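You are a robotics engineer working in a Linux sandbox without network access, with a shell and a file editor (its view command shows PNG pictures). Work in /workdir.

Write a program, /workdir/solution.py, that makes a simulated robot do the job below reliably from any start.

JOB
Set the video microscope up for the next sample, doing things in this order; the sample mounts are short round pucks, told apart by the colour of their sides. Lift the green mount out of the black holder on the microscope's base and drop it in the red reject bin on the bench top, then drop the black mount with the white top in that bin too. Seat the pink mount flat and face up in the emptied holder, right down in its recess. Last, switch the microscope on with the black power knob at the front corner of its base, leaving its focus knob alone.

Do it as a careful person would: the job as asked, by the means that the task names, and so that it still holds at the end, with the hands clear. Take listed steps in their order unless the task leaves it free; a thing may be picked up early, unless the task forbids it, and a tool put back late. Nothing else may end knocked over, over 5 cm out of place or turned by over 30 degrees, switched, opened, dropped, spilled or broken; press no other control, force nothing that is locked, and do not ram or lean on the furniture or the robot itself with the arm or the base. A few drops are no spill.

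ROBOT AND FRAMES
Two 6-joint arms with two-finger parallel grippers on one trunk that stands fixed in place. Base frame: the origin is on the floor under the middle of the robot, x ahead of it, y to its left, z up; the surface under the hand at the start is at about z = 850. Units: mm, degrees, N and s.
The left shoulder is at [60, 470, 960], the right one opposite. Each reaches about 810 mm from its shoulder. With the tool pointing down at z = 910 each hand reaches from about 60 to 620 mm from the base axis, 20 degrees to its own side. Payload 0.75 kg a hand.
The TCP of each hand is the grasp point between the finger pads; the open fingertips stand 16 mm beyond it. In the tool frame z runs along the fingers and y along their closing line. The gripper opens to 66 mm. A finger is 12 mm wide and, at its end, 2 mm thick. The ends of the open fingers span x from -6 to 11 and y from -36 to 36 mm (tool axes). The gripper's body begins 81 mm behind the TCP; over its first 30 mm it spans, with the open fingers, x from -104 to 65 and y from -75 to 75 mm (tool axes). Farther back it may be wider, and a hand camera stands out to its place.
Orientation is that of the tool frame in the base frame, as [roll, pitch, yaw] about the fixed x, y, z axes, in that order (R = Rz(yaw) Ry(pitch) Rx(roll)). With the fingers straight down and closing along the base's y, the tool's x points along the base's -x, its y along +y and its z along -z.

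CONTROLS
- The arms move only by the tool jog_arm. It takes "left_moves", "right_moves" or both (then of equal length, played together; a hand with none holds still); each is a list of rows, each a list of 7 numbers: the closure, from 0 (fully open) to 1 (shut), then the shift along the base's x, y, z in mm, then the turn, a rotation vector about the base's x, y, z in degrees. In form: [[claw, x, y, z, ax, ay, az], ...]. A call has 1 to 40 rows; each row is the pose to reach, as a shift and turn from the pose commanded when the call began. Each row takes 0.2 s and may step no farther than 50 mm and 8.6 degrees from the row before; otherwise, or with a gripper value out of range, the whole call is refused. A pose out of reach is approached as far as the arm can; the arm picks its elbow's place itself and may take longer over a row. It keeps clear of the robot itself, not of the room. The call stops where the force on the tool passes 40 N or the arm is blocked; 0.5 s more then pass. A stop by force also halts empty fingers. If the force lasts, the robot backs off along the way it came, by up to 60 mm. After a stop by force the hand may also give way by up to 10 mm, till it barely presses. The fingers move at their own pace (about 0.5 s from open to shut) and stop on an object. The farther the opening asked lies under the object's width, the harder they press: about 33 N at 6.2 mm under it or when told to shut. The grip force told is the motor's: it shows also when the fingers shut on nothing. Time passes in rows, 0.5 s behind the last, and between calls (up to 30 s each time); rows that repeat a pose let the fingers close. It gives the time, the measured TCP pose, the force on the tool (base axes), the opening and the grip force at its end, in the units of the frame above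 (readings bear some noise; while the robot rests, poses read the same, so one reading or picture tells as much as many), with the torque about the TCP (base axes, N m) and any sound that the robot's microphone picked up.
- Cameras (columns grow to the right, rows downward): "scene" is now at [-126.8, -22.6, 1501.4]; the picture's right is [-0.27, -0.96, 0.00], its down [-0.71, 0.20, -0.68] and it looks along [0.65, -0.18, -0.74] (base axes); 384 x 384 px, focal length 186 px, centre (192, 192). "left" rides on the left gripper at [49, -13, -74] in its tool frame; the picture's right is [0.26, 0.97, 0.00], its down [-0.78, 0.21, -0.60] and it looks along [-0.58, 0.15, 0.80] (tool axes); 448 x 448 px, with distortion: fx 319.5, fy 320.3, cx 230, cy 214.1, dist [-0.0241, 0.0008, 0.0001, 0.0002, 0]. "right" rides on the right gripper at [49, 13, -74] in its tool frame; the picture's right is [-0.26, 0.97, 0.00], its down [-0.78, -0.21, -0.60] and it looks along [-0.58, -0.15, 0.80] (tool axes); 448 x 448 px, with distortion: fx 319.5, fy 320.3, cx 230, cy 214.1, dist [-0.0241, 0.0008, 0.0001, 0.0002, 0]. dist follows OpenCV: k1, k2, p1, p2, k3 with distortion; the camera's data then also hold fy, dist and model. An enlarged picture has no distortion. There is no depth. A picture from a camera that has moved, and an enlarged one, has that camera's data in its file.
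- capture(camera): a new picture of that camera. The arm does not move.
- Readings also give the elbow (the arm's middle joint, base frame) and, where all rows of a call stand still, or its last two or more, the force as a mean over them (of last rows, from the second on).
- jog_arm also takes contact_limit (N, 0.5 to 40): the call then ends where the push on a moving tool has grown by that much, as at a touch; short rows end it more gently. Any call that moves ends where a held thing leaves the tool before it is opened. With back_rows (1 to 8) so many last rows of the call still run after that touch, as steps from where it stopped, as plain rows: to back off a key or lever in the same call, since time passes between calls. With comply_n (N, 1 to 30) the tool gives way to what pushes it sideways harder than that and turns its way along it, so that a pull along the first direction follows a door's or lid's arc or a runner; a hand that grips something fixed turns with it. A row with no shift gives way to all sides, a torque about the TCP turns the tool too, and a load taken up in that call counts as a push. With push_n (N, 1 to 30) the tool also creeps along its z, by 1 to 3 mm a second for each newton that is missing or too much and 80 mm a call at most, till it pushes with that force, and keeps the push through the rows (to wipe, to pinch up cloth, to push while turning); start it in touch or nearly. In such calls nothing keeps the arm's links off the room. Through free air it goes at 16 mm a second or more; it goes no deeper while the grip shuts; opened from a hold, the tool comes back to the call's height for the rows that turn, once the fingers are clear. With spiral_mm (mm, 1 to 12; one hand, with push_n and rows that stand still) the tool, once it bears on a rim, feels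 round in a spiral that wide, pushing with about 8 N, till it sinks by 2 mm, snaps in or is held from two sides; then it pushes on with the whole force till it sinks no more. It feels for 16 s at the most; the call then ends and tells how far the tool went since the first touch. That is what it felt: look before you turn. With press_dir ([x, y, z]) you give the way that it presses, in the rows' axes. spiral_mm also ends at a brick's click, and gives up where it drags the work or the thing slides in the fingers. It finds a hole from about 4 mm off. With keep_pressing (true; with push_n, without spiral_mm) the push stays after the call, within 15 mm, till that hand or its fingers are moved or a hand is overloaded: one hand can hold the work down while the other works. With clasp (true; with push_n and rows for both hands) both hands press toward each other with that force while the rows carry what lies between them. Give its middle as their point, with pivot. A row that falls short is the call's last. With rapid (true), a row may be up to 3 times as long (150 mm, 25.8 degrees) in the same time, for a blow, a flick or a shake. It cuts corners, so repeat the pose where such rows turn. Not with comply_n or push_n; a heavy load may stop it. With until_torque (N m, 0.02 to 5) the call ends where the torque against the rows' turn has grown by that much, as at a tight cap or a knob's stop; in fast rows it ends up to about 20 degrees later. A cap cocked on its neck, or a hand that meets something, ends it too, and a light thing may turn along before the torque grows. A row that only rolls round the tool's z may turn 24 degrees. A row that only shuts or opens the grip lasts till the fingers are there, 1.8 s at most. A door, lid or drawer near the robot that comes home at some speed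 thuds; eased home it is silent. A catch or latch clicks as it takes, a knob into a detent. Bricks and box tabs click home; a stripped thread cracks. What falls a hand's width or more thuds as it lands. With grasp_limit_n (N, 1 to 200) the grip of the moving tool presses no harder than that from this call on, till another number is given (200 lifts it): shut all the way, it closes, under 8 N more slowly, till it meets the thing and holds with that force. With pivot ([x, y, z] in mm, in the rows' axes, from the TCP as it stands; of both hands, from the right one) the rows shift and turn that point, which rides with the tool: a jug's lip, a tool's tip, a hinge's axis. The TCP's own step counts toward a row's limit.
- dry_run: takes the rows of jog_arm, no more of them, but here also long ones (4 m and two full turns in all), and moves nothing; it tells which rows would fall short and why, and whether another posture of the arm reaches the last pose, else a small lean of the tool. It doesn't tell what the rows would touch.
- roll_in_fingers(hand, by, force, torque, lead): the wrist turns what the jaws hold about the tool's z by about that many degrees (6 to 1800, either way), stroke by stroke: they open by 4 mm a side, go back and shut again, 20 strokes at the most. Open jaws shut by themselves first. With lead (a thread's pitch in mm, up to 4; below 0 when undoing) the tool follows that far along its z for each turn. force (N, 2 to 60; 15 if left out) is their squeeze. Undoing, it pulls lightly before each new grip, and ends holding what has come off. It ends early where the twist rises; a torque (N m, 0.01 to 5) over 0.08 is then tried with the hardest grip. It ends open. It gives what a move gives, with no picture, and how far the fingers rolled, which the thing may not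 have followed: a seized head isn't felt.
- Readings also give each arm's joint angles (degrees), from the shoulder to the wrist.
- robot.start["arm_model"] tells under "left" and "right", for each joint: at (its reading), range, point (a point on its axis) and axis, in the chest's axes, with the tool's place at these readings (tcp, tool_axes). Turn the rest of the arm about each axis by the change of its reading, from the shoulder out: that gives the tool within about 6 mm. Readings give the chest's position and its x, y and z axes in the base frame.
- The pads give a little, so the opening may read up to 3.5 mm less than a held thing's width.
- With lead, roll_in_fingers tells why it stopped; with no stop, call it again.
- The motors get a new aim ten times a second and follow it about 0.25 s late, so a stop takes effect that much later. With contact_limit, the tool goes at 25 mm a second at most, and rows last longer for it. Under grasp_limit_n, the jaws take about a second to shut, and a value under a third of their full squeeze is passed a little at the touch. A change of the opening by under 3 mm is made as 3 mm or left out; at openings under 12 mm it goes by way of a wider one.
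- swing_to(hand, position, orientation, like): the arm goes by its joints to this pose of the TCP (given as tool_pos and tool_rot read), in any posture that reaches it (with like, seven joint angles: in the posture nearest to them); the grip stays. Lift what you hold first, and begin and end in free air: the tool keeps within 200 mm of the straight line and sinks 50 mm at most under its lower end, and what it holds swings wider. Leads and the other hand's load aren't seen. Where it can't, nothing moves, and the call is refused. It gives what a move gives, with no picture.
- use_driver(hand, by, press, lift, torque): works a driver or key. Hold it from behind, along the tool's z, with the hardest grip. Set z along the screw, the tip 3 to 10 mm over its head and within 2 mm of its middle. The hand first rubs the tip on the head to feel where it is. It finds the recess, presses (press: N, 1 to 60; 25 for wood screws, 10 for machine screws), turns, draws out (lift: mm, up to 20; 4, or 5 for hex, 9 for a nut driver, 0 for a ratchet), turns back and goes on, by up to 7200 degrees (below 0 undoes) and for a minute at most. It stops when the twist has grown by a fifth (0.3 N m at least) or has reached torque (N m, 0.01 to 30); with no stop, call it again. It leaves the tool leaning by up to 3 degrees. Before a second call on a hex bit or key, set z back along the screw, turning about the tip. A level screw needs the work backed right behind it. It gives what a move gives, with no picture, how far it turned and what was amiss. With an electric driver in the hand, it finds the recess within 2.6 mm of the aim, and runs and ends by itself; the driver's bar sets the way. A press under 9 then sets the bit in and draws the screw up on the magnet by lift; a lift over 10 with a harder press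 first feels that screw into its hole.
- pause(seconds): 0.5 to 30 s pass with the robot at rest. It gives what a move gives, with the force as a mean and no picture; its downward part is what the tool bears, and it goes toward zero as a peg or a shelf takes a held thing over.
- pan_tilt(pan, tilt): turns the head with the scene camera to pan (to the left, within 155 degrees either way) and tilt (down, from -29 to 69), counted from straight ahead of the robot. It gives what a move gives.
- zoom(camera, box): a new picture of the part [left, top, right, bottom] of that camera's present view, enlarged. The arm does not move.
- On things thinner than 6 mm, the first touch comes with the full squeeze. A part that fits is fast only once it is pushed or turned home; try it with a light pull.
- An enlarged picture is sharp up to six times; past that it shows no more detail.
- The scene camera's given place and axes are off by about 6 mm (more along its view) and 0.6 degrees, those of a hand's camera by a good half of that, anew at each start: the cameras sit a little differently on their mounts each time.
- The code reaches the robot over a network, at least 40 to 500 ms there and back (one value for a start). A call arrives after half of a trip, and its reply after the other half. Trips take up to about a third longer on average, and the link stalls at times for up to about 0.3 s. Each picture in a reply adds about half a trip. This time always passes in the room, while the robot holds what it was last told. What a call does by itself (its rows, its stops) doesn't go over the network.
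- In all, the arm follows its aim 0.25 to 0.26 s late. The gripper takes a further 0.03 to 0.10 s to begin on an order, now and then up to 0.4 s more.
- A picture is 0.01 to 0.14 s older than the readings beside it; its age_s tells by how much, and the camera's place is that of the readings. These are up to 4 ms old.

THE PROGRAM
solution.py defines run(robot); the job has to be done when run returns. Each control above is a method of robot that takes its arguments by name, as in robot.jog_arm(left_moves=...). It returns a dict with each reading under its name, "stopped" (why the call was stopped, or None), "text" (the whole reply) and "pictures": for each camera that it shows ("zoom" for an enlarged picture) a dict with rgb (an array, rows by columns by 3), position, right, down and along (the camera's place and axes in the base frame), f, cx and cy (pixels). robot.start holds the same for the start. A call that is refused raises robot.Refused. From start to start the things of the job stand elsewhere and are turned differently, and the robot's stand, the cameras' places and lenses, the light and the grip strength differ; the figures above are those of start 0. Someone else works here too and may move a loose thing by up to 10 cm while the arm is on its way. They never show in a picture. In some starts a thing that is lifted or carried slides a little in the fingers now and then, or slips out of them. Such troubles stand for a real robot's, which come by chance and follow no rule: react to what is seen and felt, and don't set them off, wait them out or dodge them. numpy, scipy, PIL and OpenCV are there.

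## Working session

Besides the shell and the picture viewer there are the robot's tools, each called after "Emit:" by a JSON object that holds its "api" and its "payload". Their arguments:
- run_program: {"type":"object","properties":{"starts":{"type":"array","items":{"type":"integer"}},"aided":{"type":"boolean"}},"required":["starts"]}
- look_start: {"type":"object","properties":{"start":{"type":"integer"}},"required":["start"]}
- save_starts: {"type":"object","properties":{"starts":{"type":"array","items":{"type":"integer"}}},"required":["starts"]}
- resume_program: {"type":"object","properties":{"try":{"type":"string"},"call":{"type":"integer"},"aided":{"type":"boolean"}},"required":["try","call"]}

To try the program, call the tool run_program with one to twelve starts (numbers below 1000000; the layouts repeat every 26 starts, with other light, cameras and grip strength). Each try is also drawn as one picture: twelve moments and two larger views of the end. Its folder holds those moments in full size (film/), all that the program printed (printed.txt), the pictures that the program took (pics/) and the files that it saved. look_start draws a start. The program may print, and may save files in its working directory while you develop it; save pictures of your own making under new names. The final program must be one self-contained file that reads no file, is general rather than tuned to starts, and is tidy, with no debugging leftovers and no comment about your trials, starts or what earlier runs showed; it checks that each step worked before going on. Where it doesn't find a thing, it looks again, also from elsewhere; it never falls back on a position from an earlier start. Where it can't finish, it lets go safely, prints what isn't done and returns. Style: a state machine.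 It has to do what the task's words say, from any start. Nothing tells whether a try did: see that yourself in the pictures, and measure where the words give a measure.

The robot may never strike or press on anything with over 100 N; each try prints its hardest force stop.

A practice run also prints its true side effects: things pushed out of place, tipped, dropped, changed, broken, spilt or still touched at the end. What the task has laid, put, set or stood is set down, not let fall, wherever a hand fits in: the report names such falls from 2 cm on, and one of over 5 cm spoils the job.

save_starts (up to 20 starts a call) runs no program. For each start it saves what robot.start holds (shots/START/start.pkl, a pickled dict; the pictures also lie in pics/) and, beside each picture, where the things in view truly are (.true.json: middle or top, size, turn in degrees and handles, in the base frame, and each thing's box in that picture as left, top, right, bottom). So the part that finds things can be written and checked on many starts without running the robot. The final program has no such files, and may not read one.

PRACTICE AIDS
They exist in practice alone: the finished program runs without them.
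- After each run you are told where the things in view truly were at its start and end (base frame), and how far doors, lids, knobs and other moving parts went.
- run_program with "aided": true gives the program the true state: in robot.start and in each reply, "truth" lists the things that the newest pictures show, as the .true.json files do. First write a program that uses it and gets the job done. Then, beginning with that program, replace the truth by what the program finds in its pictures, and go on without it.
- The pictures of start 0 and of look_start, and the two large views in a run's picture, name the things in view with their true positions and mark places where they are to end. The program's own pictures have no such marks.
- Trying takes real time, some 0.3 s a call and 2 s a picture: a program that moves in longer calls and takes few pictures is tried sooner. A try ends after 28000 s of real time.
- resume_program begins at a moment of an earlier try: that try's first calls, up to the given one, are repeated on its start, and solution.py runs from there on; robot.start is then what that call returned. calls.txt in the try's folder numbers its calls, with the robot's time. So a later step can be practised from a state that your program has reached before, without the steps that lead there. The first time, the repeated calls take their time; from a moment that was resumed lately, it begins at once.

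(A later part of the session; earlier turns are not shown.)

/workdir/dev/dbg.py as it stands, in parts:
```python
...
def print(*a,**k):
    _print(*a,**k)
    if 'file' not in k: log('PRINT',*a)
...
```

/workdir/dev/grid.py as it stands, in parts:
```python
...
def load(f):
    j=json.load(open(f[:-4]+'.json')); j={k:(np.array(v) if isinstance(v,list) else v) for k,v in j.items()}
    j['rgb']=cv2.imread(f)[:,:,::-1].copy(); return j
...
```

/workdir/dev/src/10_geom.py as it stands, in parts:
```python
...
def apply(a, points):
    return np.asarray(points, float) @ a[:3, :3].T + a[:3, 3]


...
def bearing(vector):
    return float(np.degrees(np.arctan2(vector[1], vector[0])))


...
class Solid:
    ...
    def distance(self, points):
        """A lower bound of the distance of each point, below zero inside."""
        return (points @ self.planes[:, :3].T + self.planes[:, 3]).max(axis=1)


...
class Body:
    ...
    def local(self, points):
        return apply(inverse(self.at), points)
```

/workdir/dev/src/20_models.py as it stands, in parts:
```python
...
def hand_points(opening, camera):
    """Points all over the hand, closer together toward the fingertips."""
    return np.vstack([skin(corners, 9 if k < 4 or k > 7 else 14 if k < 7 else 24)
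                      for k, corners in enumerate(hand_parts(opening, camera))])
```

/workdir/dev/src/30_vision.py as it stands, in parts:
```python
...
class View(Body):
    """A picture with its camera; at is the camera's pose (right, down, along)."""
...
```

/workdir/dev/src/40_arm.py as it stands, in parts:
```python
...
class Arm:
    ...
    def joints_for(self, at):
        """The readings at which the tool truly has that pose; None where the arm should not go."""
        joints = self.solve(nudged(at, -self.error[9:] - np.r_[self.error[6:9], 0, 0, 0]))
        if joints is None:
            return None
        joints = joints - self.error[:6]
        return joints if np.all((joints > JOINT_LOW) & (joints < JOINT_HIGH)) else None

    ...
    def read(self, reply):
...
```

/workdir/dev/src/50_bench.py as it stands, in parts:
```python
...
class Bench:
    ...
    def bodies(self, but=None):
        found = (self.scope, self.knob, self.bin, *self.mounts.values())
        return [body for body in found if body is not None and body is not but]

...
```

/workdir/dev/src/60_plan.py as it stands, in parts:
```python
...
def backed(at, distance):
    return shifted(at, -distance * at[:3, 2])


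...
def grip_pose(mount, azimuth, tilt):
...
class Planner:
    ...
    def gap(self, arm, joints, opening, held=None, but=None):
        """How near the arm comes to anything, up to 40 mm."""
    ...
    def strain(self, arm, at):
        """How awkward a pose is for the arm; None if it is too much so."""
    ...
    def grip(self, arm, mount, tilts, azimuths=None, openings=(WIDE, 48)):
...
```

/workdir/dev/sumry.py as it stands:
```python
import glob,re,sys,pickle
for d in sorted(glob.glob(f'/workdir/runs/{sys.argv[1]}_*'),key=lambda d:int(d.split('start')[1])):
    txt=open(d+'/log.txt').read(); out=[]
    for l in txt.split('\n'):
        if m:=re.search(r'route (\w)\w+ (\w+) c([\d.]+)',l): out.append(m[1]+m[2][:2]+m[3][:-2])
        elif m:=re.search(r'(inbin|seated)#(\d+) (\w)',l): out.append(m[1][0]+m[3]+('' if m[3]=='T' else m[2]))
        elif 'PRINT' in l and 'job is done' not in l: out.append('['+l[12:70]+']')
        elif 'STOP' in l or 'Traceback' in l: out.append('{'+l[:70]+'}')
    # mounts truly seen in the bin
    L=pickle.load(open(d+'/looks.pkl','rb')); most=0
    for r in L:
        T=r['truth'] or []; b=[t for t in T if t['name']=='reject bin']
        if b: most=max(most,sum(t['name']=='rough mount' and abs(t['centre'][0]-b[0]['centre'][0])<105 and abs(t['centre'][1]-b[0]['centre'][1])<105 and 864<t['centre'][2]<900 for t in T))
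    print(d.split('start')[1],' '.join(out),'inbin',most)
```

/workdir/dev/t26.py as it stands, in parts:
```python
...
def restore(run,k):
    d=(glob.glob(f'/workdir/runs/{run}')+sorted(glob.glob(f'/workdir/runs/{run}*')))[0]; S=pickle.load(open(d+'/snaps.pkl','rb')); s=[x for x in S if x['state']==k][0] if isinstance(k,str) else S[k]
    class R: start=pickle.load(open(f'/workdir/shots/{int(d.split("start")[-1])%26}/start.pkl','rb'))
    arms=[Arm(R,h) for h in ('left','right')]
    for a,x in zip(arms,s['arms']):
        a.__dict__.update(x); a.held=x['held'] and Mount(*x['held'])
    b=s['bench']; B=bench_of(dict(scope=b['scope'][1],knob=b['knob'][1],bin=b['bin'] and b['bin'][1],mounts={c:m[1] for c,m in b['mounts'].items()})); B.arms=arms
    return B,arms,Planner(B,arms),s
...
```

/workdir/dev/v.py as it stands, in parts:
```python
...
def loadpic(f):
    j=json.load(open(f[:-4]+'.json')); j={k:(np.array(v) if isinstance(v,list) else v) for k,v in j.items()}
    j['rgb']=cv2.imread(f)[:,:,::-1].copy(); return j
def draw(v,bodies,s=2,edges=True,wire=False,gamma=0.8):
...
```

Emit:
{"api": "run_program", "payload": {"starts": [45,51,27,29,31,33,34,36,37,40], "aided": true}}

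```text
start 45: the program ran to its end; ended at 341 s after 174 calls; force stops 0; side effects: none; picture: runs/017_start45/film.png
truly, at the start (base frame, mm): rough mount middle [690.0, 180.0, 904.0], turned 0.0 degrees; micrograph bench reject bin top [570.0, -180.0, 853.0], turned 90.0 degrees; rough mount middle [424.0, -4.0, 863.0], turned -49.0 degrees; polished mount middle [551.0, -64.0, 863.0], turned 96.0 degrees; video microscope stage top [690.0, 180.0, 891.0], turned -90.0 degrees; video microscope power switch middle [590.0, 250.0, 896.0], turned to 0.0 degrees (shut 0.0, open 90.0); polished mount middle [480.0, 350.0, 863.0], turned 0.0 degrees; reject bin middle [580.0, -180.0, 900.0], turned 90.0 degrees; video microscope capture button middle [590.0, 10.0, 892.0], slid to -0.0 (shut 0.0, open 5.0); housing dryer heat dial middle [570.0, -315.0, 951.0], turned to 0.0 degrees (shut 0.0, open 120.0); polisher speed dial middle [555.0, 505.0, 951.0], turned to 0.0 degrees (shut 0.0, open 120.0)
truly, at the end (base frame, mm): rough mount middle [516.0, -187.0, 866.0], turned -43.0 degrees; rough mount middle [651.0, -167.0, 875.0], turned -86.0 degrees; polished mount middle [551.0, -64.0, 863.0], turned 96.0 degrees; video microscope stage top [690.0, 180.0, 891.0], turned -90.0 degrees; video microscope power switch middle [590.0, 250.0, 896.0], turned to 0.0 degrees (shut 0.0, open 90.0); polisher speed dial middle [555.0, 505.0, 951.0], turned to 0.0 degrees (shut 0.0, open 120.0); polished mount middle [480.0, 350.0, 863.0], turned 0.0 degrees
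truly, parts that move: video microscope power switch turns from 0 (shut) to 90 (open) degrees: 0 at the start, 0 to 0 on the way, 0 at the end; video microscope capture button slides from 0 (shut) to 5 (open) mm: -0 at the start, -0 to -0 on the way, -0 at the end; housing dryer heat dial turns from 0 (shut) to 120 (open) degrees: 0 at the start, 0 to 0 on the way, 0 at the end; polisher speed dial turns from 0 (shut) to 120 (open) degrees: 0 at the start, 0 to 0 on the way, 0 at the end; video microscope focus dial turns from 0 (shut) to 120 (open) degrees: 0 at the start, 0 to 0 on the way, 0 at the end; micrograph bench left drawer slides from 0 (shut) to 340 (open) mm: 0 at the start, 0 to 0 on the way, 0 at the end; polisher wheel turns from 0 (shut) to 360 (open) degrees: 0 at the start, 0 to 0 on the way, 0 at the end; housing dryer lid turns from 0 (shut) to 85 (open) degrees: -0 at the start, -0 to -0 on the way, -0 at the end
PLAN: no arm finds room to take the pink mount
PLAN: no arm finds room to take the pink mount
PLAN: no arm finds room to take the pink mount
PLAN: no arm finds room to take the pink mount
PLAN: no arm finds room to take the pink mount
Not done: the pink mount is not seated in the holder; the microscope is not switched on.

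start 51: the program ran to its end; ended at 285 s after 162 calls; force stops 0; side effects: none; picture: runs/017_start51/film.png
truly, at the start (base frame, mm): rough mount middle [690.0, 280.0, 904.0], turned 0.0 degrees; rough mount middle [442.0, 201.0, 863.0], turned -85.0 degrees; polished mount middle [408.0, 24.0, 863.0], turned -132.0 degrees; video microscope stage top [690.0, 280.0, 891.0], turned -90.0 degrees; video microscope power switch middle [590.0, 350.0, 896.0], turned to 0.0 degrees (shut 0.0, open 90.0); polished mount middle [480.0, 450.0, 863.0], turned 0.0 degrees; housing dryer heat dial middle [570.0, -215.0, 951.0], turned to 0.0 degrees (shut 0.0, open 120.0); housing dryer lid middle [690.0, -350.0, 991.0], turned to -0.0 degrees (shut 0.0, open 85.0)
truly, at the end (base frame, mm): rough mount middle [659.0, -75.0, 872.0], turned 5.0 degrees; polished mount middle [688.0, 278.0, 904.0], turned -1.0 degrees; video microscope stage top [690.0, 280.0, 891.0], turned -90.0 degrees; video microscope power switch middle [590.0, 350.0, 896.0], turned to 90.0 degrees (shut 0.0, open 90.0); polisher speed dial middle [555.0, 605.0, 951.0], turned to 0.0 degrees (shut 0.0, open 120.0); polished mount middle [480.0, 450.0, 863.0], turned 0.0 degrees
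truly, parts that move: video microscope power switch turns from 0 (shut) to 90 (open) degrees: 0 at the start, 0 to 90 on the way, 90 at the end; housing dryer heat dial turns from 0 (shut) to 120 (open) degrees: 0 at the start, 0 to 0 on the way, 0 at the end; housing dryer lid turns from 0 (shut) to 85 (open) degrees: -0 at the start, -0 to -0 on the way, -0 at the end; polisher speed dial turns from 0 (shut) to 120 (open) degrees: 0 at the start, 0 to 0 on the way, 0 at the end; video microscope capture button slides from 0 (shut) to 5 (open) mm: -0 at the start, -0 to -0 on the way, -0 at the end; video microscope focus dial turns from 0 (shut) to 120 (open) degrees: 0 at the start, 0 to 0 on the way, 0 at the end; micrograph bench left drawer slides from 0 (shut) to 340 (open) mm: 0 at the start, 0 to 0 on the way, 0 at the end; polisher wheel turns from 0 (shut) to 360 (open) degrees: 0 at the start, 0 to 0 on the way, 0 at the end
The job is done.

start 27: the program ran to its end; ended at 433 s after 222 calls; force stops 0; side effects: puck was dropped, not set down; picture: runs/017_start27/film.png
truly, at the start (base frame, mm): rough mount middle [590.0, -20.0, 904.0], turned 0.0 degrees; micrograph bench reject bin top [518.0, -367.0, 853.0], turned 81.0 degrees; rough mount middle [359.0, -175.0, 863.0], turned -171.0 degrees; polished mount middle [372.0, -369.0, 863.0], turned 159.0 degrees; video microscope stage top [590.0, -20.0, 891.0], turned -90.0 degrees; video microscope power switch middle [490.0, 50.0, 896.0], turned to 0.0 degrees (shut 0.0, open 90.0); polisher speed dial middle [455.0, 305.0, 951.0], turned to 0.0 degrees (shut 0.0, open 120.0); video microscope capture button middle [490.0, -190.0, 892.0], slid to -0.0 (shut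 0.0, open 5.0); reject bin middle [528.0, -369.0, 900.0], turned 81.0 degrees; housing dryer heat dial middle [470.0, -515.0, 951.0], turned to 0.0 degrees (shut 0.0, open 120.0); polisher wheel middle [620.0, 430.0, 949.0], turned to 0.0 degrees (shut 0.0, open 360.0); video microscope focus dial middle [590.0, -140.0, 896.0], turned to 0.0 degrees (shut 0.0, open 120.0); polished mount middle [380.0, 150.0, 863.0], turned 0.0 degrees
truly, at the end (base frame, mm): rough mount middle [487.0, -362.0, 866.0], turned -78.0 degrees; micrograph bench reject bin top [518.0, -367.0, 853.0], turned 81.0 degrees; rough mount middle [50.0, -196.0, 64.0], turned -85.0 degrees; polished mount middle [372.0, -369.0, 863.0], turned 159.0 degrees; video microscope stage top [590.0, -20.0, 891.0], turned -90.0 degrees; video microscope power switch middle [490.0, 50.0, 896.0], turned to 0.0 degrees (shut 0.0, open 90.0); housing dryer heat dial middle [470.0, -515.0, 951.0], turned to 0.0 degrees (shut 0.0, open 120.0); housing dryer lid middle [590.0, -650.0, 991.0], turned to -0.0 degrees (shut 0.0, open 85.0); polisher speed dial middle [455.0, 305.0, 951.0], turned to 0.0 degrees (shut 0.0, open 120.0); polisher wheel middle [620.0, 430.0, 949.0], turned to 0.0 degrees (shut 0.0, open 360.0); reject bin middle [528.0, -369.0, 900.0], turned 81.0 degrees
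truly, parts that move: video microscope power switch turns from 0 (shut) to 90 (open) degrees: 0 at the start, 0 to 0 on the way, 0 at the end; polisher speed dial turns from 0 (shut) to 120 (open) degrees: 0 at the start, 0 to 0 on the way, 0 at the end; video microscope capture button slides from 0 (shut) to 5 (open) mm: -0 at the start, -0 to -0 on the way, -0 at the end; housing dryer heat dial turns from 0 (shut) to 120 (open) degrees: 0 at the start, 0 to 0 on the way, 0 at the end; polisher wheel turns from 0 (shut) to 360 (open) degrees: 0 at the start, 0 to 0 on the way, 0 at the end; video microscope focus dial turns from 0 (shut) to 120 (open) degrees: 0 at the start, 0 to 0 on the way, 0 at the end; housing dryer lid turns from 0 (shut) to 85 (open) degrees: -0 at the start, -0 to -0 on the way, -0 at the end; micrograph bench left drawer slides from 0 (shut) to 340 (open) mm: 0 at the start, 0 to 0 on the way, 0 at the end
DROP: the black mount slipped out of the fingers
CHECK_BIN: the black mount is not to be seen in the bin
CHECK_BIN: the black mount is not to be seen in the bin
CHECK_BIN: the black mount is not to be seen in the bin
CHECK_BIN: the black mount is not to be seen in the bin
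Not done: the black mount is not in the reject bin; the pink mount is not seated in the holder; the microscope is not switched on.

start 29: the program ran to its end; ended at 257 s after 155 calls; force stops 0; side effects: none; picture: runs/017_start29/film.png
truly, at the start (base frame, mm): rough mount middle [590.0, 280.0, 904.0], turned 0.0 degrees; rough mount middle [368.0, 106.0, 863.0], turned -173.0 degrees; polished mount middle [308.0, -28.0, 863.0], turned 156.0 degrees; video microscope stage top [590.0, 280.0, 891.0], turned -90.0 degrees; video microscope power switch middle [490.0, 350.0, 896.0], turned to 0.0 degrees (shut 0.0, open 90.0); polished mount middle [380.0, 450.0, 863.0], turned 0.0 degrees; housing dryer lid middle [590.0, -350.0, 991.0], turned to -0.0 degrees (shut 0.0, open 85.0); housing dryer heat dial middle [470.0, -215.0, 951.0], turned to 0.0 degrees (shut 0.0, open 120.0); polisher speed dial middle [455.0, 605.0, 951.0], turned to 0.0 degrees (shut 0.0, open 120.0); video microscope focus dial middle [590.0, 160.0, 896.0], turned to 0.0 degrees (shut 0.0, open 120.0)
truly, at the end (base frame, mm): rough mount middle [479.0, -127.0, 872.0], turned 7.0 degrees; polished mount middle [590.0, 278.0, 904.0], turned -151.0 degrees; video microscope stage top [590.0, 280.0, 891.0], turned -90.0 degrees; video microscope power switch middle [490.0, 350.0, 896.0], turned to 90.0 degrees (shut 0.0, open 90.0); polisher speed dial middle [455.0, 605.0, 951.0], turned to 0.0 degrees (shut 0.0, open 120.0); polished mount middle [380.0, 450.0, 863.0], turned 0.0 degrees; housing dryer lid middle [590.0, -350.0, 991.0], turned to -0.0 degrees (shut 0.0, open 85.0); polisher wheel middle [620.0, 730.0, 949.0], turned to 0.0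 degrees (shut 0.0, open 360.0)
truly, parts that move: video microscope power switch turns from 0 (shut) to 90 (open) degrees: 0 at the start, 0 to 90 on the way, 90 at the end; housing dryer lid turns from 0 (shut) to 85 (open) degrees: -0 at the start, -0 to -0 on the way, -0 at the end; housing dryer heat dial turns from 0 (shut) to 120 (open) degrees: 0 at the start, 0 to 0 on the way, 0 at the end; polisher speed dial turns from 0 (shut) to 120 (open) degrees: 0 at the start, 0 to 0 on the way, 0 at the end; video microscope focus dial turns from 0 (shut) to 120 (open) degrees: 0 at the start, 0 to 0 on the way, 0 at the end; polisher wheel turns from 0 (shut) to 360 (open) degrees: 0 at the start, 0 to 0 on the way, 0 at the end; video microscope capture button slides from 0 (shut) to 5 (open) mm: -0 at the start, -0 to -0 on the way, -0 at the end; micrograph bench left drawer slides from 0 (shut) to 340 (open) mm: 0 at the start, 0 to 0 on the way, 0 at the end
The job is done.

start 31: the program ran to its end; ended at 398 s after 220 calls; force stops 0; side effects: none; picture: runs/017_start31/film.png
truly, at the start (base frame, mm): rough mount middle [690.0, 180.0, 904.0], turned 0.0 degrees; micrograph bench reject bin top [539.0, -185.0, 853.0], turned -70.0 degrees; rough mount middle [467.0, 51.0, 863.0], turned 150.0 degrees; polished mount middle [502.0, -13.0, 863.0], turned 57.0 degrees; video microscope stage top [690.0, 180.0, 891.0], turned -90.0 degrees; video microscope power switch middle [590.0, 250.0, 896.0], turned to 0.0 degrees (shut 0.0, open 90.0); polished mount middle [480.0, 350.0, 863.0], turned 0.0 degrees; reject bin middle [530.0, -188.0, 900.0], turned -70.0 degrees; video microscope capture button middle [590.0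, 10.0, 892.0], slid to -0.0 (shut 0.0, open 5.0); housing dryer heat dial middle [570.0, -315.0, 951.0], turned to 0.0 degrees (shut 0.0, open 120.0); polisher speed dial middle [555.0, 505.0, 951.0], turned to 0.0 degrees (shut 0.0, open 120.0)
truly, at the end (base frame, mm): rough mount middle [494.0, -204.0, 866.0], turned -128.0 degrees; micrograph bench reject bin top [538.0, -185.0, 853.0], turned -70.0 degrees; polished mount middle [688.0, 178.0, 904.0], turned 70.0 degrees; video microscope stage top [690.0, 180.0, 891.0], turned -90.0 degrees; video microscope power switch middle [590.0, 250.0, 896.0], turned to 90.0 degrees (shut 0.0, open 90.0); polisher speed dial middle [555.0, 505.0, 951.0], turned to 0.0 degrees (shut 0.0, open 120.0); housing dryer heat dial middle [570.0, -315.0, 951.0], turned to 0.0 degrees (shut 0.0, open 120.0); polished mount middle [480.0, 350.0, 863.0], turned 0.0 degrees; housing dryer lid middle [690.0, -450.0, 991.0], turned to -0.0 degrees (shut 0.0, open 85.0)
truly, parts that move: video microscope power switch turns from 0 (shut) to 90 (open) degrees: 0 at the start, 0 to 90 on the way, 90 at the end; video microscope capture button slides from 0 (shut) to 5 (open) mm: -0 at the start, -0 to -0 on the way, -0 at the end; housing dryer heat dial turns from 0 (shut) to 120 (open) degrees: 0 at the start, 0 to 0 on the way, 0 at the end; polisher speed dial turns from 0 (shut) to 120 (open) degrees: 0 at the start, 0 to 0 on the way, 0 at the end; video microscope focus dial turns from 0 (shut) to 120 (open) degrees: 0 at the start, 0 to 0 on the way, 0 at the end; micrograph bench left drawer slides from 0 (shut) to 340 (open) mm: 0 at the start, 0 to 0 on the way, 0 at the end; polisher wheel turns from 0 (shut) to 360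 (open) degrees: 0 at the start, 0 to 0 on the way, 0 at the end; housing dryer lid turns from 0 (shut) to 85 (open) degrees: -0 at the start, -0 to -0 on the way, -0 at the end
PICK: the black mount is no longer there
The job is done.

start 33: the program ran to its end; ended at 288 s after 168 calls; force stops 0; side effects: none; picture: runs/017_start33/film.png
truly, at the start (base frame, mm): rough mount middle [640.0, -20.0, 904.0], turned 0.0 degrees; micrograph bench reject bin top [638.0, -379.0, 853.0], turned -90.0 degrees; rough mount middle [388.0, -154.0, 863.0], turned -32.0 degrees; polished mount middle [451.0, -212.0, 863.0], turned 154.0 degrees; video microscope stage top [640.0, -20.0, 891.0], turned -90.0 degrees; video microscope power switch middle [540.0, 50.0, 896.0], turned to 0.0 degrees (shut 0.0, open 90.0); polished mount middle [430.0, 150.0, 863.0], turned 0.0 degrees; video microscope capture button middle [540.0, -190.0, 892.0], slid to -0.0 (shut 0.0, open 5.0); polisher speed dial middle [505.0, 305.0, 951.0], turned to 0.0 degrees (shut 0.0, open 120.0); video microscope focus dial middle [640.0, -140.0, 896.0], turned to 0.0 degrees (shut 0.0, open 120.0); housing dryer heat dial middle [520.0, -515.0, 951.0], turned to 0.0 degrees (shut 0.0, open 120.0)
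truly, at the end (base frame, mm): rough mount middle [586.0, -384.0, 866.0], turned -2.0 degrees; micrograph bench reject bin top [639.0, -379.0, 853.0], turned -90.0 degrees; rough mount middle [670.0, -423.0, 866.0], turned 113.0 degrees; polished mount middle [641.0, -22.0, 904.0], turned -88.0 degrees; video microscope stage top [640.0, -20.0, 891.0], turned -90.0 degrees; video microscope power switch middle [540.0, 50.0, 896.0], turned to 90.0 degrees (shut 0.0, open 90.0); housing dryer heat dial middle [520.0, -515.0, 951.0], turned to 0.0 degrees (shut 0.0, open 120.0); polisher speed dial middle [505.0, 305.0, 951.0], turned to 0.0 degrees (shut 0.0, open 120.0); housing dryer lid middle [640.0, -650.0, 991.0], turned to -0.0 degrees (shut 0.0, open 85.0)
truly, parts that move: video microscope power switch turns from 0 (shut) to 90 (open) degrees: 0 at the start, 0 to 90 on the way, 90 at the end; video microscope capture button slides from 0 (shut) to 5 (open) mm: -0 at the start, -0 to -0 on the way, -0 at the end; polisher speed dial turns from 0 (shut) to 120 (open) degrees: 0 at the start, 0 to 0 on the way, 0 at the end; video microscope focus dial turns from 0 (shut) to 120 (open) degrees: 0 at the start, 0 to 0 on the way, 0 at the end; housing dryer heat dial turns from 0 (shut) to 120 (open) degrees: 0 at the start, 0 to 0 on the way, 0 at the end; housing dryer lid turns from 0 (shut) to 85 (open) degrees: -0 at the start, -0 to -0 on the way, -0 at the end; micrograph bench left drawer slides from 0 (shut) to 340 (open) mm: 0 at the start, 0 to 0 on the way, 0 at the end; polisher wheel turns from 0 (shut) to 360 (open) degrees: 0 at the start, 0 to 0 on the way, 0 at the end
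The job is done.

start 34: the program ran to its end; ended at 447 s after 231 calls; force stops 0; side effects: none; picture: runs/017_start34/film.png
truly, at the start (base frame, mm): rough mount middle [640.0, 130.0, 904.0], turned 0.0 degrees; micrograph bench reject bin top [520.0, -230.0, 853.0], turned 90.0 degrees; rough mount middle [407.0, -58.0, 863.0], turned -176.0 degrees; polished mount middle [390.0, -136.0, 863.0], turned -11.0 degrees; video microscope stage top [640.0, 130.0, 891.0], turned -90.0 degrees; video microscope capture button middle [540.0, -40.0, 892.0], slid to -0.0 (shut 0.0, open 5.0); reject bin middle [530.0, -230.0, 900.0], turned 90.0 degrees; polisher speed dial middle [505.0, 455.0, 951.0], turned to 0.0 degrees (shut 0.0, open 120.0); housing dryer heat dial middle [520.0, -365.0, 951.0], turned to 0.0 degrees (shut 0.0, open 120.0); video microscope focus dial middle [640.0, 10.0, 896.0], turned to 0.0 degrees (shut 0.0, open 120.0)
truly, at the end (base frame, mm): polished mount middle [639.0, 131.0, 904.0], turned -41.0 degrees; video microscope stage top [640.0, 130.0, 891.0], turned -90.0 degrees; video microscope power switch middle [540.0, 200.0, 896.0], turned to 89.6 degrees (shut 0.0, open 90.0); polisher speed dial middle [505.0, 455.0, 951.0], turned to 0.0 degrees (shut 0.0, open 120.0); housing dryer heat dial middle [520.0, -365.0, 951.0], turned to 0.0 degrees (shut 0.0, open 120.0); housing dryer lid middle [640.0, -500.0, 991.0], turned to -0.0 degrees (shut 0.0, open 85.0); polished mount middle [430.0, 300.0, 863.0], turned 0.0 degrees; polisher wheel middle [670.0, 580.0, 949.0], turned to 0.0 degrees (shut 0.0, open 360.0)
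truly, parts that move: video microscope capture button slides from 0 (shut) to 5 (open) mm: -0 at the start, -0 to -0 on the way, -0 at the end; polisher speed dial turns from 0 (shut) to 120 (open) degrees: 0 at the start, 0 to 0 on the way, 0 at the end; housing dryer heat dial turns from 0 (shut) to 120 (open) degrees: 0 at the start, 0 to 0 on the way, 0 at the end; video microscope focus dial turns from 0 (shut) to 120 (open) degrees: 0 at the start, 0 to 0 on the way, 0 at the end; polisher wheel turns from 0 (shut) to 360 (open) degrees: 0 at the start, 0 to 0 on the way, 0 at the end; housing dryer lid turns from 0 (shut) to 85 (open) degrees: -0 at the start, -0 to -0 on the way, -0 at the end; video microscope power switch turns from 0 (shut) to 90 (open) degrees: 0 at the start, 0 to 90 on the way, 89.6 at the end; micrograph bench left drawer slides from 0 (shut) to 340 (open) mm: 0 at the start, 0 to 0 on the way, 0 at the end
SWITCH_ON: the power knob does not point at its on mark
SWITCH_ON: the power knob stands at another angle than was thought
The job is done.

start 36: the program ran to its end; ended at 345 s after 202 calls; force stops 0; side effects: none; picture: runs/017_start36/film.png
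truly, at the start (base frame, mm): rough mount middle [690.0, 180.0, 904.0], turned 0.0 degrees; rough mount middle [431.0, 122.0, 863.0], turned -64.0 degrees; polished mount middle [501.0, 11.0, 863.0], turned 171.0 degrees; video microscope stage top [690.0, 180.0, 891.0], turned -90.0 degrees; video microscope power switch middle [590.0, 250.0, 896.0], turned to 0.0 degrees (shut 0.0, open 90.0); polished mount middle [480.0, 350.0, 863.0], turned 0.0 degrees; housing dryer heat dial middle [570.0, -315.0, 951.0], turned to 0.0 degrees (shut 0.0, open 120.0); housing dryer lid middle [690.0, -450.0, 991.0], turned to -0.0 degrees (shut 0.0, open 85.0); polisher speed dial middle [555.0, 505.0, 951.0], turned to 0.0 degrees (shut 0.0, open 120.0)
truly, at the end (base frame, mm): rough mount middle [654.0, -150.0, 866.0], turned -96.0 degrees; polished mount middle [688.0, 179.0, 904.0], turned 175.0 degrees; video microscope stage top [690.0, 180.0, 891.0], turned -90.0 degrees; video microscope power switch middle [590.0, 250.0, 896.0], turned to 90.0 degrees (shut 0.0, open 90.0); polisher speed dial middle [555.0, 505.0, 951.0], turned to 0.0 degrees (shut 0.0, open 120.0); polished mount middle [480.0, 350.0, 863.0], turned 0.0 degrees; housing dryer heat dial middle [570.0, -315.0, 951.0], turned to 0.0 degrees (shut 0.0, open 120.0)
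truly, parts that move: video microscope power switch turns from 0 (shut) to 90 (open) degrees: 0 at the start, 0 to 90 on the way, 90 at the end; housing dryer heat dial turns from 0 (shut) to 120 (open) degrees: 0 at the start, 0 to 0 on the way, 0 at the end; housing dryer lid turns from 0 (shut) to 85 (open) degrees: -0 at the start, -0 to -0 on the way, -0 at the end; polisher speed dial turns from 0 (shut) to 120 (open) degrees: 0 at the start, 0 to 0 on the way, 0 at the end; video microscope capture button slides from 0 (shut) to 5 (open) mm: -0 at the start, -0 to -0 on the way, -0 at the end; video microscope focus dial turns from 0 (shut) to 120 (open) degrees: 0 at the start, 0 to 0 on the way, 0 at the end; micrograph bench left drawer slides from 0 (shut) to 340 (open) mm: 0 at the start, 0 to 0 on the way, 0 at the end; polisher wheel turns from 0 (shut) to 360 (open) degrees: 0 at the start, 0 to 0 on the way, 0 at the end
The job is done.

start 37: the program ran to its end; ended at 374 s after 232 calls; force stops 0; side effects: none; picture: runs/017_start37/film.png
truly, at the start (base frame, mm): rough mount middle [740.0, 230.0, 904.0], turned 0.0 degrees; rough mount middle [522.0, 179.0, 863.0], turned -83.0 degrees; polished mount middle [477.0, -68.0, 863.0], turned -111.0 degrees; video microscope stage top [740.0, 230.0, 891.0], turned -90.0 degrees; video microscope power switch middle [640.0, 300.0, 896.0], turned to 0.0 degrees (shut 0.0, open 90.0); polished mount middle [530.0, 400.0, 863.0], turned 0.0 degrees; housing dryer heat dial middle [620.0, -265.0, 951.0], turned to 0.0 degrees (shut 0.0, open 120.0)
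truly, at the end (base frame, mm): rough mount middle [663.0, -112.0, 872.0], turned 104.0 degrees; polished mount middle [738.0, 230.0, 904.0], turned -81.0 degrees; video microscope stage top [740.0, 230.0, 891.0], turned -90.0 degrees; video microscope power switch middle [640.0, 300.0, 896.0], turned to 90.0 degrees (shut 0.0, open 90.0); polisher speed dial middle [605.0, 555.0, 951.0], turned to 0.0 degrees (shut 0.0, open 120.0); polished mount middle [530.0, 400.0, 863.0], turned 0.0 degrees
truly, parts that move: video microscope power switch turns from 0 (shut) to 90 (open) degrees: 0 at the start, 0 to 90 on the way, 90 at the end; housing dryer heat dial turns from 0 (shut) to 120 (open) degrees: 0 at the start, 0 to 0 on the way, 0 at the end; polisher speed dial turns from 0 (shut) to 120 (open) degrees: 0 at the start, 0 to 0 on the way, 0 at the end; video microscope capture button slides from 0 (shut) to 5 (open) mm: -0 at the start, -0 to -0 on the way, -0 at the end; video microscope focus dial turns from 0 (shut) to 120 (open) degrees: 0 at the start, 0 to 0 on the way, 0 at the end; micrograph bench left drawer slides from 0 (shut) to 340 (open) mm: 0 at the start, 0 to 0 on the way, 0 at the end; housing dryer lid turns from 0 (shut) to 85 (open) degrees: -0 at the start, -0 to -0 on the way, -0 at the end; polisher wheel turns from 0 (shut) to 360 (open) degrees: 0 at the start, 0 to 0 on the way, 0 at the end
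The job is done.

start 40: the program ran to its end; ended at 410 s after 222 calls; force stops 0; side effects: none; picture: runs/017_start40/film.png
truly, at the start (base frame, mm): rough mount middle [640.0, 130.0, 904.0], turned 0.0 degrees; micrograph bench reject bin top [514.0, -205.0, 853.0], turned 87.0 degrees; rough mount middle [403.0, -2.0, 863.0], turned -133.0 degrees; polished mount middle [448.0, -89.0, 863.0], turned -155.0 degrees; video microscope stage top [640.0, 130.0, 891.0], turned -90.0 degrees; reject bin middle [524.0, -206.0, 900.0], turned 87.0 degrees; video microscope capture button middle [540.0, -40.0, 892.0], slid to -0.0 (shut 0.0, open 5.0); polisher speed dial middle [505.0, 455.0, 951.0], turned to 0.0 degrees (shut 0.0, open 120.0); housing dryer heat dial middle [520.0, -365.0, 951.0], turned to 0.0 degrees (shut 0.0, open 120.0)
truly, at the end (base frame, mm): rough mount middle [530.0, -215.0, 872.0], turned -56.0 degrees; polished mount middle [641.0, 130.0, 904.0], turned -119.0 degrees; video microscope stage top [640.0, 130.0, 891.0], turned -90.0 degrees; video microscope power switch middle [540.0, 200.0, 896.0], turned to 90.0 degrees (shut 0.0, open 90.0); polisher speed dial middle [505.0, 455.0, 951.0], turned to 0.0 degrees (shut 0.0, open 120.0); housing dryer heat dial middle [520.0, -365.0, 951.0], turned to 0.0 degrees (shut 0.0, open 120.0); housing dryer lid middle [640.0, -500.0, 991.0], turned to -0.0 degrees (shut 0.0, open 85.0); polished mount middle [430.0, 300.0, 863.0], turned 0.0 degrees; polisher wheel middle [670.0, 580.0, 949.0], turned to 0.0 degrees (shut 0.0, open 360.0)
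truly, parts that move: video microscope capture button slides from 0 (shut) to 5 (open) mm: -0 at the start, -0 to -0 on the way, -0 at the end; polisher speed dial turns from 0 (shut) to 120 (open) degrees: 0 at the start, 0 to 0 on the way, 0 at the end; housing dryer heat dial turns from 0 (shut) to 120 (open) degrees: 0 at the start, 0 to 0 on the way, 0 at the end; polisher wheel turns from 0 (shut) to 360 (open) degrees: 0 at the start, 0 to 0 on the way, 0 at the end; housing dryer lid turns from 0 (shut) to 85 (open) degrees: -0 at the start, -0 to -0 on the way, -0 at the end; video microscope power switch turns from 0 (shut) to 90 (open) degrees: 0 at the start, 0 to 90 on the way, 90 at the end; video microscope focus dial turns from 0 (shut) to 120 (open) degrees: 0 at the start, 0 to 0 on the way, 0 at the end; micrograph bench left drawer slides from 0 (shut) to 340 (open) mm: 0 at the start, 0 to 0 on the way, 0 at the end
PICK: the green mount slipped out of the fingers
The job is done.
```

```bash
cd /workdir/dev; python3 sumry.py 017; f(){ sed 's/dq \[[^]]*\]//' | cut -c1-135; }; echo; grep -B22 -A3 'PRINT DROP' ../runs/017_start27/log.txt | f; echo; grep -B9 -A14 'PRINT PICK' ../runs/017_start40/log.txt | f;  echo; sed -n '/== SWITCH_ON/,/RECOVER/p' ../runs/017_start34/log.txt | f | head -24
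```

```text
27 rbi10 iT rbi5 {  139   STOP jog_arm stopped in row 9 (right hand): the held thing lef} [DROP: the black mount slipped out of the fingers] iF117 iF120 [CHECK_BIN: the black mount is not to be seen in the bin] iF150 iF153 [CHECK_BIN: the black mount is not to be seen in the bin] iF183 iF186 [CHECK_BIN: the black mount is not to be seen in the bin] iF216 iF219 [CHECK_BIN: the black mount is not to be seen in the bin] [Not done: the black mount is not in the reject bin; the pi] inbin 1
29 lbi11 iT lbi6 iT lho11 sT inbin 2
31 lbe23 rbi10 iT rbi8 [PICK: the black mount is no longer there] rbi11 iT lho13 sT inbin 2
33 rbi14 iT rbi7 iT rho14 sT inbin 2
34 lbe15 rbi6 iT rbi6 iT lho11 sT [SWITCH_ON: the power knob does not point at its on mark] [SWITCH_ON: the power knob stands at another angle than was] inbin 2
36 lbe18 rbi7 iT rbi12 iT lho11 sT inbin 2
37 lbe26 rbi12 iT lbe17 rbi12 iT lho15 sT inbin 2
40 lbe17 rbi6 {  171   STOP jog_arm stopped in row 6 (right hand): the held thing lef} [PICK: the green mount slipped out of the fingers] rbi6 iT rbi7 iT lho15 sT inbin 2
45 lbe21 rbi10 iT rbi6 iT [PLAN: no arm finds room to take the pink mount] [PLAN: no arm finds room to take the pink mount] [PLAN: no arm finds room to take the pink mount] [PLAN: no arm finds room to take the pink mount] [PLAN: no arm finds room to take the pink mount] [Not done: the pink mount is not seated in the holder; the ] inbin 2
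51 lbi16 iT lbi11 iT lho10 sT inbin 2

  115   mv r 433mm -> [ 341.8 -197.9  956.4] az45 t14 err [ 4.6 -3.1 -3.5]  F [-10, -10, -2] w57.7
  116   look#71 r anch True corr [ 0.6  0.7 -1.2  0.4 -0.4  0.1] 
  116    mount#72 black black [ 352.8 -181.1  862.8] z1.000
  121   mv r 52mm -> [ 350.7 -180.7  906.6] az45 t16 err [2.7 5.1 4.9]  F [2, 3, 7] w57.7
  122   mv r 7mm -> [ 349.  -185.4  901.2] az45 t15 err [ 1.1  0.4 -0.4]  F [2, 3, 5] w57.7
  123   look#76 r anch True corr [-0.3 -0.3 -0.9 -0.1 -0.3  0.1] 
  123    mount#76 black black [ 352.1 -181.1  862.5] z1.000
  125   mv r 31mm -> [ 353.7 -181.9  870.8] az45 t15 err [ 0.4 -1.6 -1.4]  F [0, 1, 5] w57.7
  126   mv r 8mm -> [ 355.  -178.1  877.6] az45 t16 err [1.7 2.2 5.3]  F [1, -1, -9] w57.7
  127   mv r 7mm -> [ 353.1 -179.1  871.4] az45 t15 err [-0.2  1.2 -0.8]  F [3, 2, 6] w57.7
  128   look#81 r anch True corr [ 0.4 -0.  -1.  -0.  -0.   0.1] 
  128    mount#81 black black [ 353.4 -180.8  862.1] z1.000
  130   open r 0 -> 36.0
  132   mv r 13mm -> [ 350.7 -180.7  884.1] az45 t15 err [-2.8 -1.6 -1. ]  F [-1, -1, -10] w36.0
  133   mv r 4mm -> [ 353.3 -179.5  886.3] az45 t15 err [-0.3 -0.4  1.2]  F [-11, -10, -2] w36.0
  134   mv r 18mm -> [ 350.1 -182.8  903.7] az45 t15 err [ 0.2 -0.1 -0.7]  F [-2, 0, -11] w36.0
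  134 == CARRY call 85 step 1 real 226
  135   look#87 r anch True corr [-0.5  0.   0.6  0.3 -0.  -0. ] held 0.80 [ 2.9 -0.   9.5] tilt 0.6 at [-234.7 -158.7   44.4]
  135 == DROP call 87 step 1 real 229
  139   STOP jog_arm stopped in row 9 (right hand): the held thing left the tool; the commanded pose is now the measured one
  139   SOUND ['heard: thud']
  139   mv r 119mm -> [ 272.2 -257.9  955.4] az45 t16 err [0.8 2.4 1.1]  F [2, 1, 2] w0.0
  139 PRINT DROP: the black mount slipped out of the fingers
  139 == RECOVER call 88 step 1 real 234
  142   open l 66.0 -> 66.0
  145   open r 48 -> 48.0

  159    mount#82 green green [383.6  90.8 861.2] z1.000
  162   mv r 30mm -> [382.7  89.5 872.3] az28 t45 err [ 0.8 -0.6 -0.2]  F [-10, -21, 3] w58.1
  163   look#85 r anch True corr [ 0.2  0.4  0.2 -0.  -0.2 -0.1] 
  163    mount#85 green green [384.   91.1 860.7] z1.000
  166   open r 0 -> 36.2
  167   mv r 9mm -> [383.2  90.3 881.9] az28 t45 err [-0.1 -0.5 -4.9]  F [-2, -4, -10] w36.2
  168   mv r 4mm -> [383.4  90.4 886.2] az28 t45 err [ 0.2 -0.4 -0.6]  F [-1, -2, -9] w36.2
  171   STOP jog_arm stopped in row 6 (right hand): the held thing left the tool; the commanded pose is now the measured one
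  171   mv r 64mm -> [343.7  69.7 932. ] az27 t45 err [ 16.9   8.8 -18.2]  F [-1, -6, -1] w0.0
  171 PRINT PICK: the green mount slipped out of the fingers
  171 == RECOVER call 89 step 0 real 316
  174   open l 57.6 -> 57.6
  177   open r 48 -> 48.0
  177 == LOOK call 93 step 0 real 323
  183   mv r 681mm -> [ 290.4 -560.5 1182.1] az-20 t0 err [ 0.4 -0.5  2.1]  F [-10, 5, -14] w48.0
  183    bin#95 [ 521.  -202.8  850. ] -3
  183    bin#98 [ 521.  -202.9  850. ] -3
  183    scan scope [634.  132.5 850. ] ['black [395.5  -1.4 862.8] z1.000', 'pink [443.6 -86.6 863. ] z1.000', 'blue [424.  301.3 863.
  183 == PLAN call 98 step 0 real 334
  183 == PICK call 98 step 0 real 335
  183    route right bin c6.0 az30 t45 58.0 [360.5  88.6 874.5]
  189   open r 58.0 -> 58.1
  195   mv r 668mm -> [305.6  59.1 936.4] az30 t45 err [ 0.4  1.9 -1.8]  F [-5, -19, -1] w58.1
  196   look#102 r anch True corr [ 0.1  0.3 -0.1  0.1  0.1  0. ] 

  340 == SWITCH_ON call 179 step 3 real 657
  344   open l 30.0 -> 30.3
  348   mv l 490mm -> [538.1 200.8 958. ] az44 t33 err [-1.5 -0.  -5.9]  F [-18, 17, -4] w30.3
  350   look#183 l anch True corr [-0.1 -1.4 -1.2 -0.4 -0.4  0.2] 
  350    knob#183 44.30560496823199
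  353   mv l 21mm -> [539.8 199.1 935.5] az44 t34 err [ 0.1 -1.8  1.5]  F [5, -4, 6] w30.3
  354   look#186 l anch True corr [-0.1  0.3 -0.6 -0.1 -0.2  0.1] 
  357   mv l 21mm -> [539.5 201.4 913.6] az44 t34 err [-0.1  0.5 -0.3]  F [4, -4, 6] w30.3
  358   open l 0 -> 9.2
  370   SOUND ['heard: click']
  370   mv l 4mm -> [540.6 205.  913.7] az-49 t34 err [-0.1 -0.3 -0.3]  F [-15, 2, 0] w10.2
  372   open l 30.0 -> 30.3
  374   mv l 56mm -> [542.  208.8 969.6] az-51 t34 err [0.3 1.8 5.8]  F [-2, -1, -9] w30.3
  375   look#194 l anch True corr [ 1.  -0.1  2.8  0.3  0.5 -0.3] 
  375    knob#194 -24.05727506694197
  375 PRINT SWITCH_ON: the power knob does not point at its on mark
  375 == RECOVER call 194 step 3 real 730
  387 == SWITCH_ON call 200 step 3 real 750
  390   open l 30.0 -> 30.3
  395   mv l 488mm -> [542.  203.8 964.7] az-24 t26 err [1.1 0.1 0.4]  F [-16, 9, -2] w30.3
  396   look#204 l anch True corr [-0.7 -0.3 -0.6 -0.2 -0.5  0.1] 
  396    knob#204 -43.911938408318164
  396 PRINT SWITCH_ON: the power knob stands at another angle than was thought
  396 == RECOVER call 204 step 3 real 767
```

```bash
cd /workdir/dev; cat > t35.py <<'P'
exec(open('/workdir/dev/t26.py').read().split("if __name__")[0])
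d='/workdir/runs/017_start45'; S=pickle.load(open(d+'/snaps.pkl','rb')); k=[i for i,s in enumerate(S) if s['state']=='PLAN' and s['job']['step']==2][0]
B,arms,P,s=restore('017_start45',k); m=B.mounts['pink']; print(B.scope.local(m.place),B.bin.local(m.place))
for a in arms:
    res=[]
    for az,t,o in product(range(-180,180,6),(-30,-15,0,15,30,45,60),(58,48,44)):
        at=grip_pose(m,az,t); st=P.strain(a,at)
        if st is not None:
            g=min(P.gap(a,q,o,None,m) if (q:=a.joints_for(backed(at,dd))) is not None else -99 for dd in (0,25,55,90)); res.append((round(g,1),az,t,o,round(st,1)))
    print(a.side,bearing(m.place-a.shoulder),sorted(res,reverse=True)[:12])
    for t in (0,15,30,45,60):
        g=P.grip(a,m,(t,)); print('  ',t,g and (round(g.azimuth),round(g.cost,1),g.opening),end='')
    print()
P
python3 t35.py; ls ../runs/017_start45/pics | tail -12 | tr '\n' ' '
```

```text
[-139.1 -242.5   12.9] [-30.4 115.5  12.9]
left -46.87713949125581 [(np.float64(-3.4), -18, 60, 44, np.float64(5.5)), (np.float64(-4.3), -24, 60, 44, np.float64(5.9)), (np.float64(-5.1), -18, 60, 48, np.float64(5.5)), (np.float64(-5.4), -24, 60, 48, np.float64(5.9)), (np.float64(-5.8), -30, 60, 44, np.float64(7.9)), (np.float64(-6.8), -30, 60, 48, np.float64(7.9)), (np.float64(-7.5), -18, 60, 58, np.float64(5.5)), (np.float64(-8.6), -72, 60, 58, np.float64(5.4)), (np.float64(-8.6), -72, 60, 48, np.float64(5.4)), (np.float64(-8.6), -72, 60, 44, np.float64(5.4)), (np.float64(-8.8), -24, 60, 58, np.float64(5.9)), (np.float64(-8.8), -30, 60, 58, np.float64(7.9))]
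   0 None   15 None   30 None   45 None   60 None
right 39.09759204683093 [(np.float64(-1.3), -6, 60, 44, np.float64(2.7)), (np.float64(-1.3), -108, -30, 44, np.float64(3.8)), (np.float64(-1.4), 96, 45, 48, np.float64(4.2)), (np.float64(-1.4), 90, 45, 44, np.float64(2.9)), (np.float64(-1.4), 84, 30, 44, np.float64(4.1)), (np.float64(-1.4), 72, 45, 58, np.float64(1.2)), (np.float64(-1.4), 72, 45, 48, np.float64(1.2)), (np.float64(-1.4), 66, 30, 48, np.float64(1.7)), (np.float64(-1.4), 66, 30, 44, np.float64(1.7)), (np.float64(-1.4), 60, 60, 58, np.float64(8.2)), (np.float64(-1.4), 60, 45, 58, np.float64(3.6)), (np.float64(-1.4), 60, 30, 58, np.float64(1.3))]
   0 None   15 None   30 None   45 None   60 None
197_zoom.json 197_zoom.png 198_zoom.json 198_zoom.png 199_zoom.json 199_zoom.png 205_zoom.json 205_zoom.png 206_zoom.json 206_zoom.png 207_zoom.json 207_zoom.png 
```

```bash
cd /workdir/dev; cat > t36.py <<'P'
exec(open('/workdir/dev/t35.py').read().split("for a in arms")[0])
def why(arm,at,o,but):
    pts=apply(at,hand_points(o,arm.camera)); loc=hand_points(o,arm.camera); out=[]
    for body in B.bodies(but)+[B.neighbours]:
        l=body.local(pts)
        for so in body.solids:
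            dd=so.distance(l); out.append((round(float(dd.min()),1),so.name or 'nb',loc[dd.argmin()].round().tolist()))
    return sorted(out)[:3]
print({c:B.scope.local(x.place) for c,x in B.mounts.items()})
for az,t,o in [(72,45,58),(66,30,48),(90,45,44),(90,15,48),(90,0,48),(-6,60,44),(45,0,48)]: print(az,t,o,why(arms[1],grip_pose(m,az,t),o,m))
v=View(loadpic(d+'/pics/206_zoom.png')); v.at=v.at@s['bench']['fix']; cv2.imwrite('m.png',draw(v,B.bodies(),600/v.size[0]))
P
python3 t36.py
```

```text
[-139.1 -242.5   12.9] [-30.4 115.5  12.9]
{'pink': array([-139.1, -242.5,   12.9]), 'blue': array([-209. ,  169.3,   13. ])}
72 45 58 [(-1.5, 'bin', [0.0, 29.0, -81.0]), (-0.1, 'bin', [28.0, 48.0, -95.0]), (17.5, 'bin', [12.0, -42.0, -7.0])]
66 30 48 [(-1.4, 'bin', [0.0, -24.0, -81.0]), (-0.2, 'bin', [28.0, 48.0, -95.0]), (14.4, 'base', [-2.0, 24.0, 16.0])]
90 45 44 [(-0.7, 'bin', [2.0, -52.0, -60.0]), (1.8, 'bin', [-12.0, 75.0, -81.0]), (13.6, 'base', [-2.0, -22.0, 16.0])]
90 15 48 [(-1.5, 'bin', [28.0, -48.0, -81.0]), (1.8, 'bin', [28.0, 75.0, -81.0]), (13.6, 'base', [-16.0, -28.0, -22.0])]
90 0 48 [(-1.0, 'bin', [50.0, 19.0, -77.0]), (8.4, 'base', [-13.0, -27.0, -15.0]), (21.0, 'bin', [28.0, 61.0, -95.0])]
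-6 60 44 [(-5.3, 'base', [-3.0, 31.0, 1.0]), (-1.1, 'bin', [-30.0, -52.0, -60.0]), (1.0, 'bin', [-25.0, -75.0, -81.0])]
45 0 48 [(-1.1, 'bin', [16.0, -52.0, -52.0]), (4.2, 'base', [-13.0, 27.0, -15.0]), (13.8, 'bin', [67.0, 15.0, -85.0])]
```

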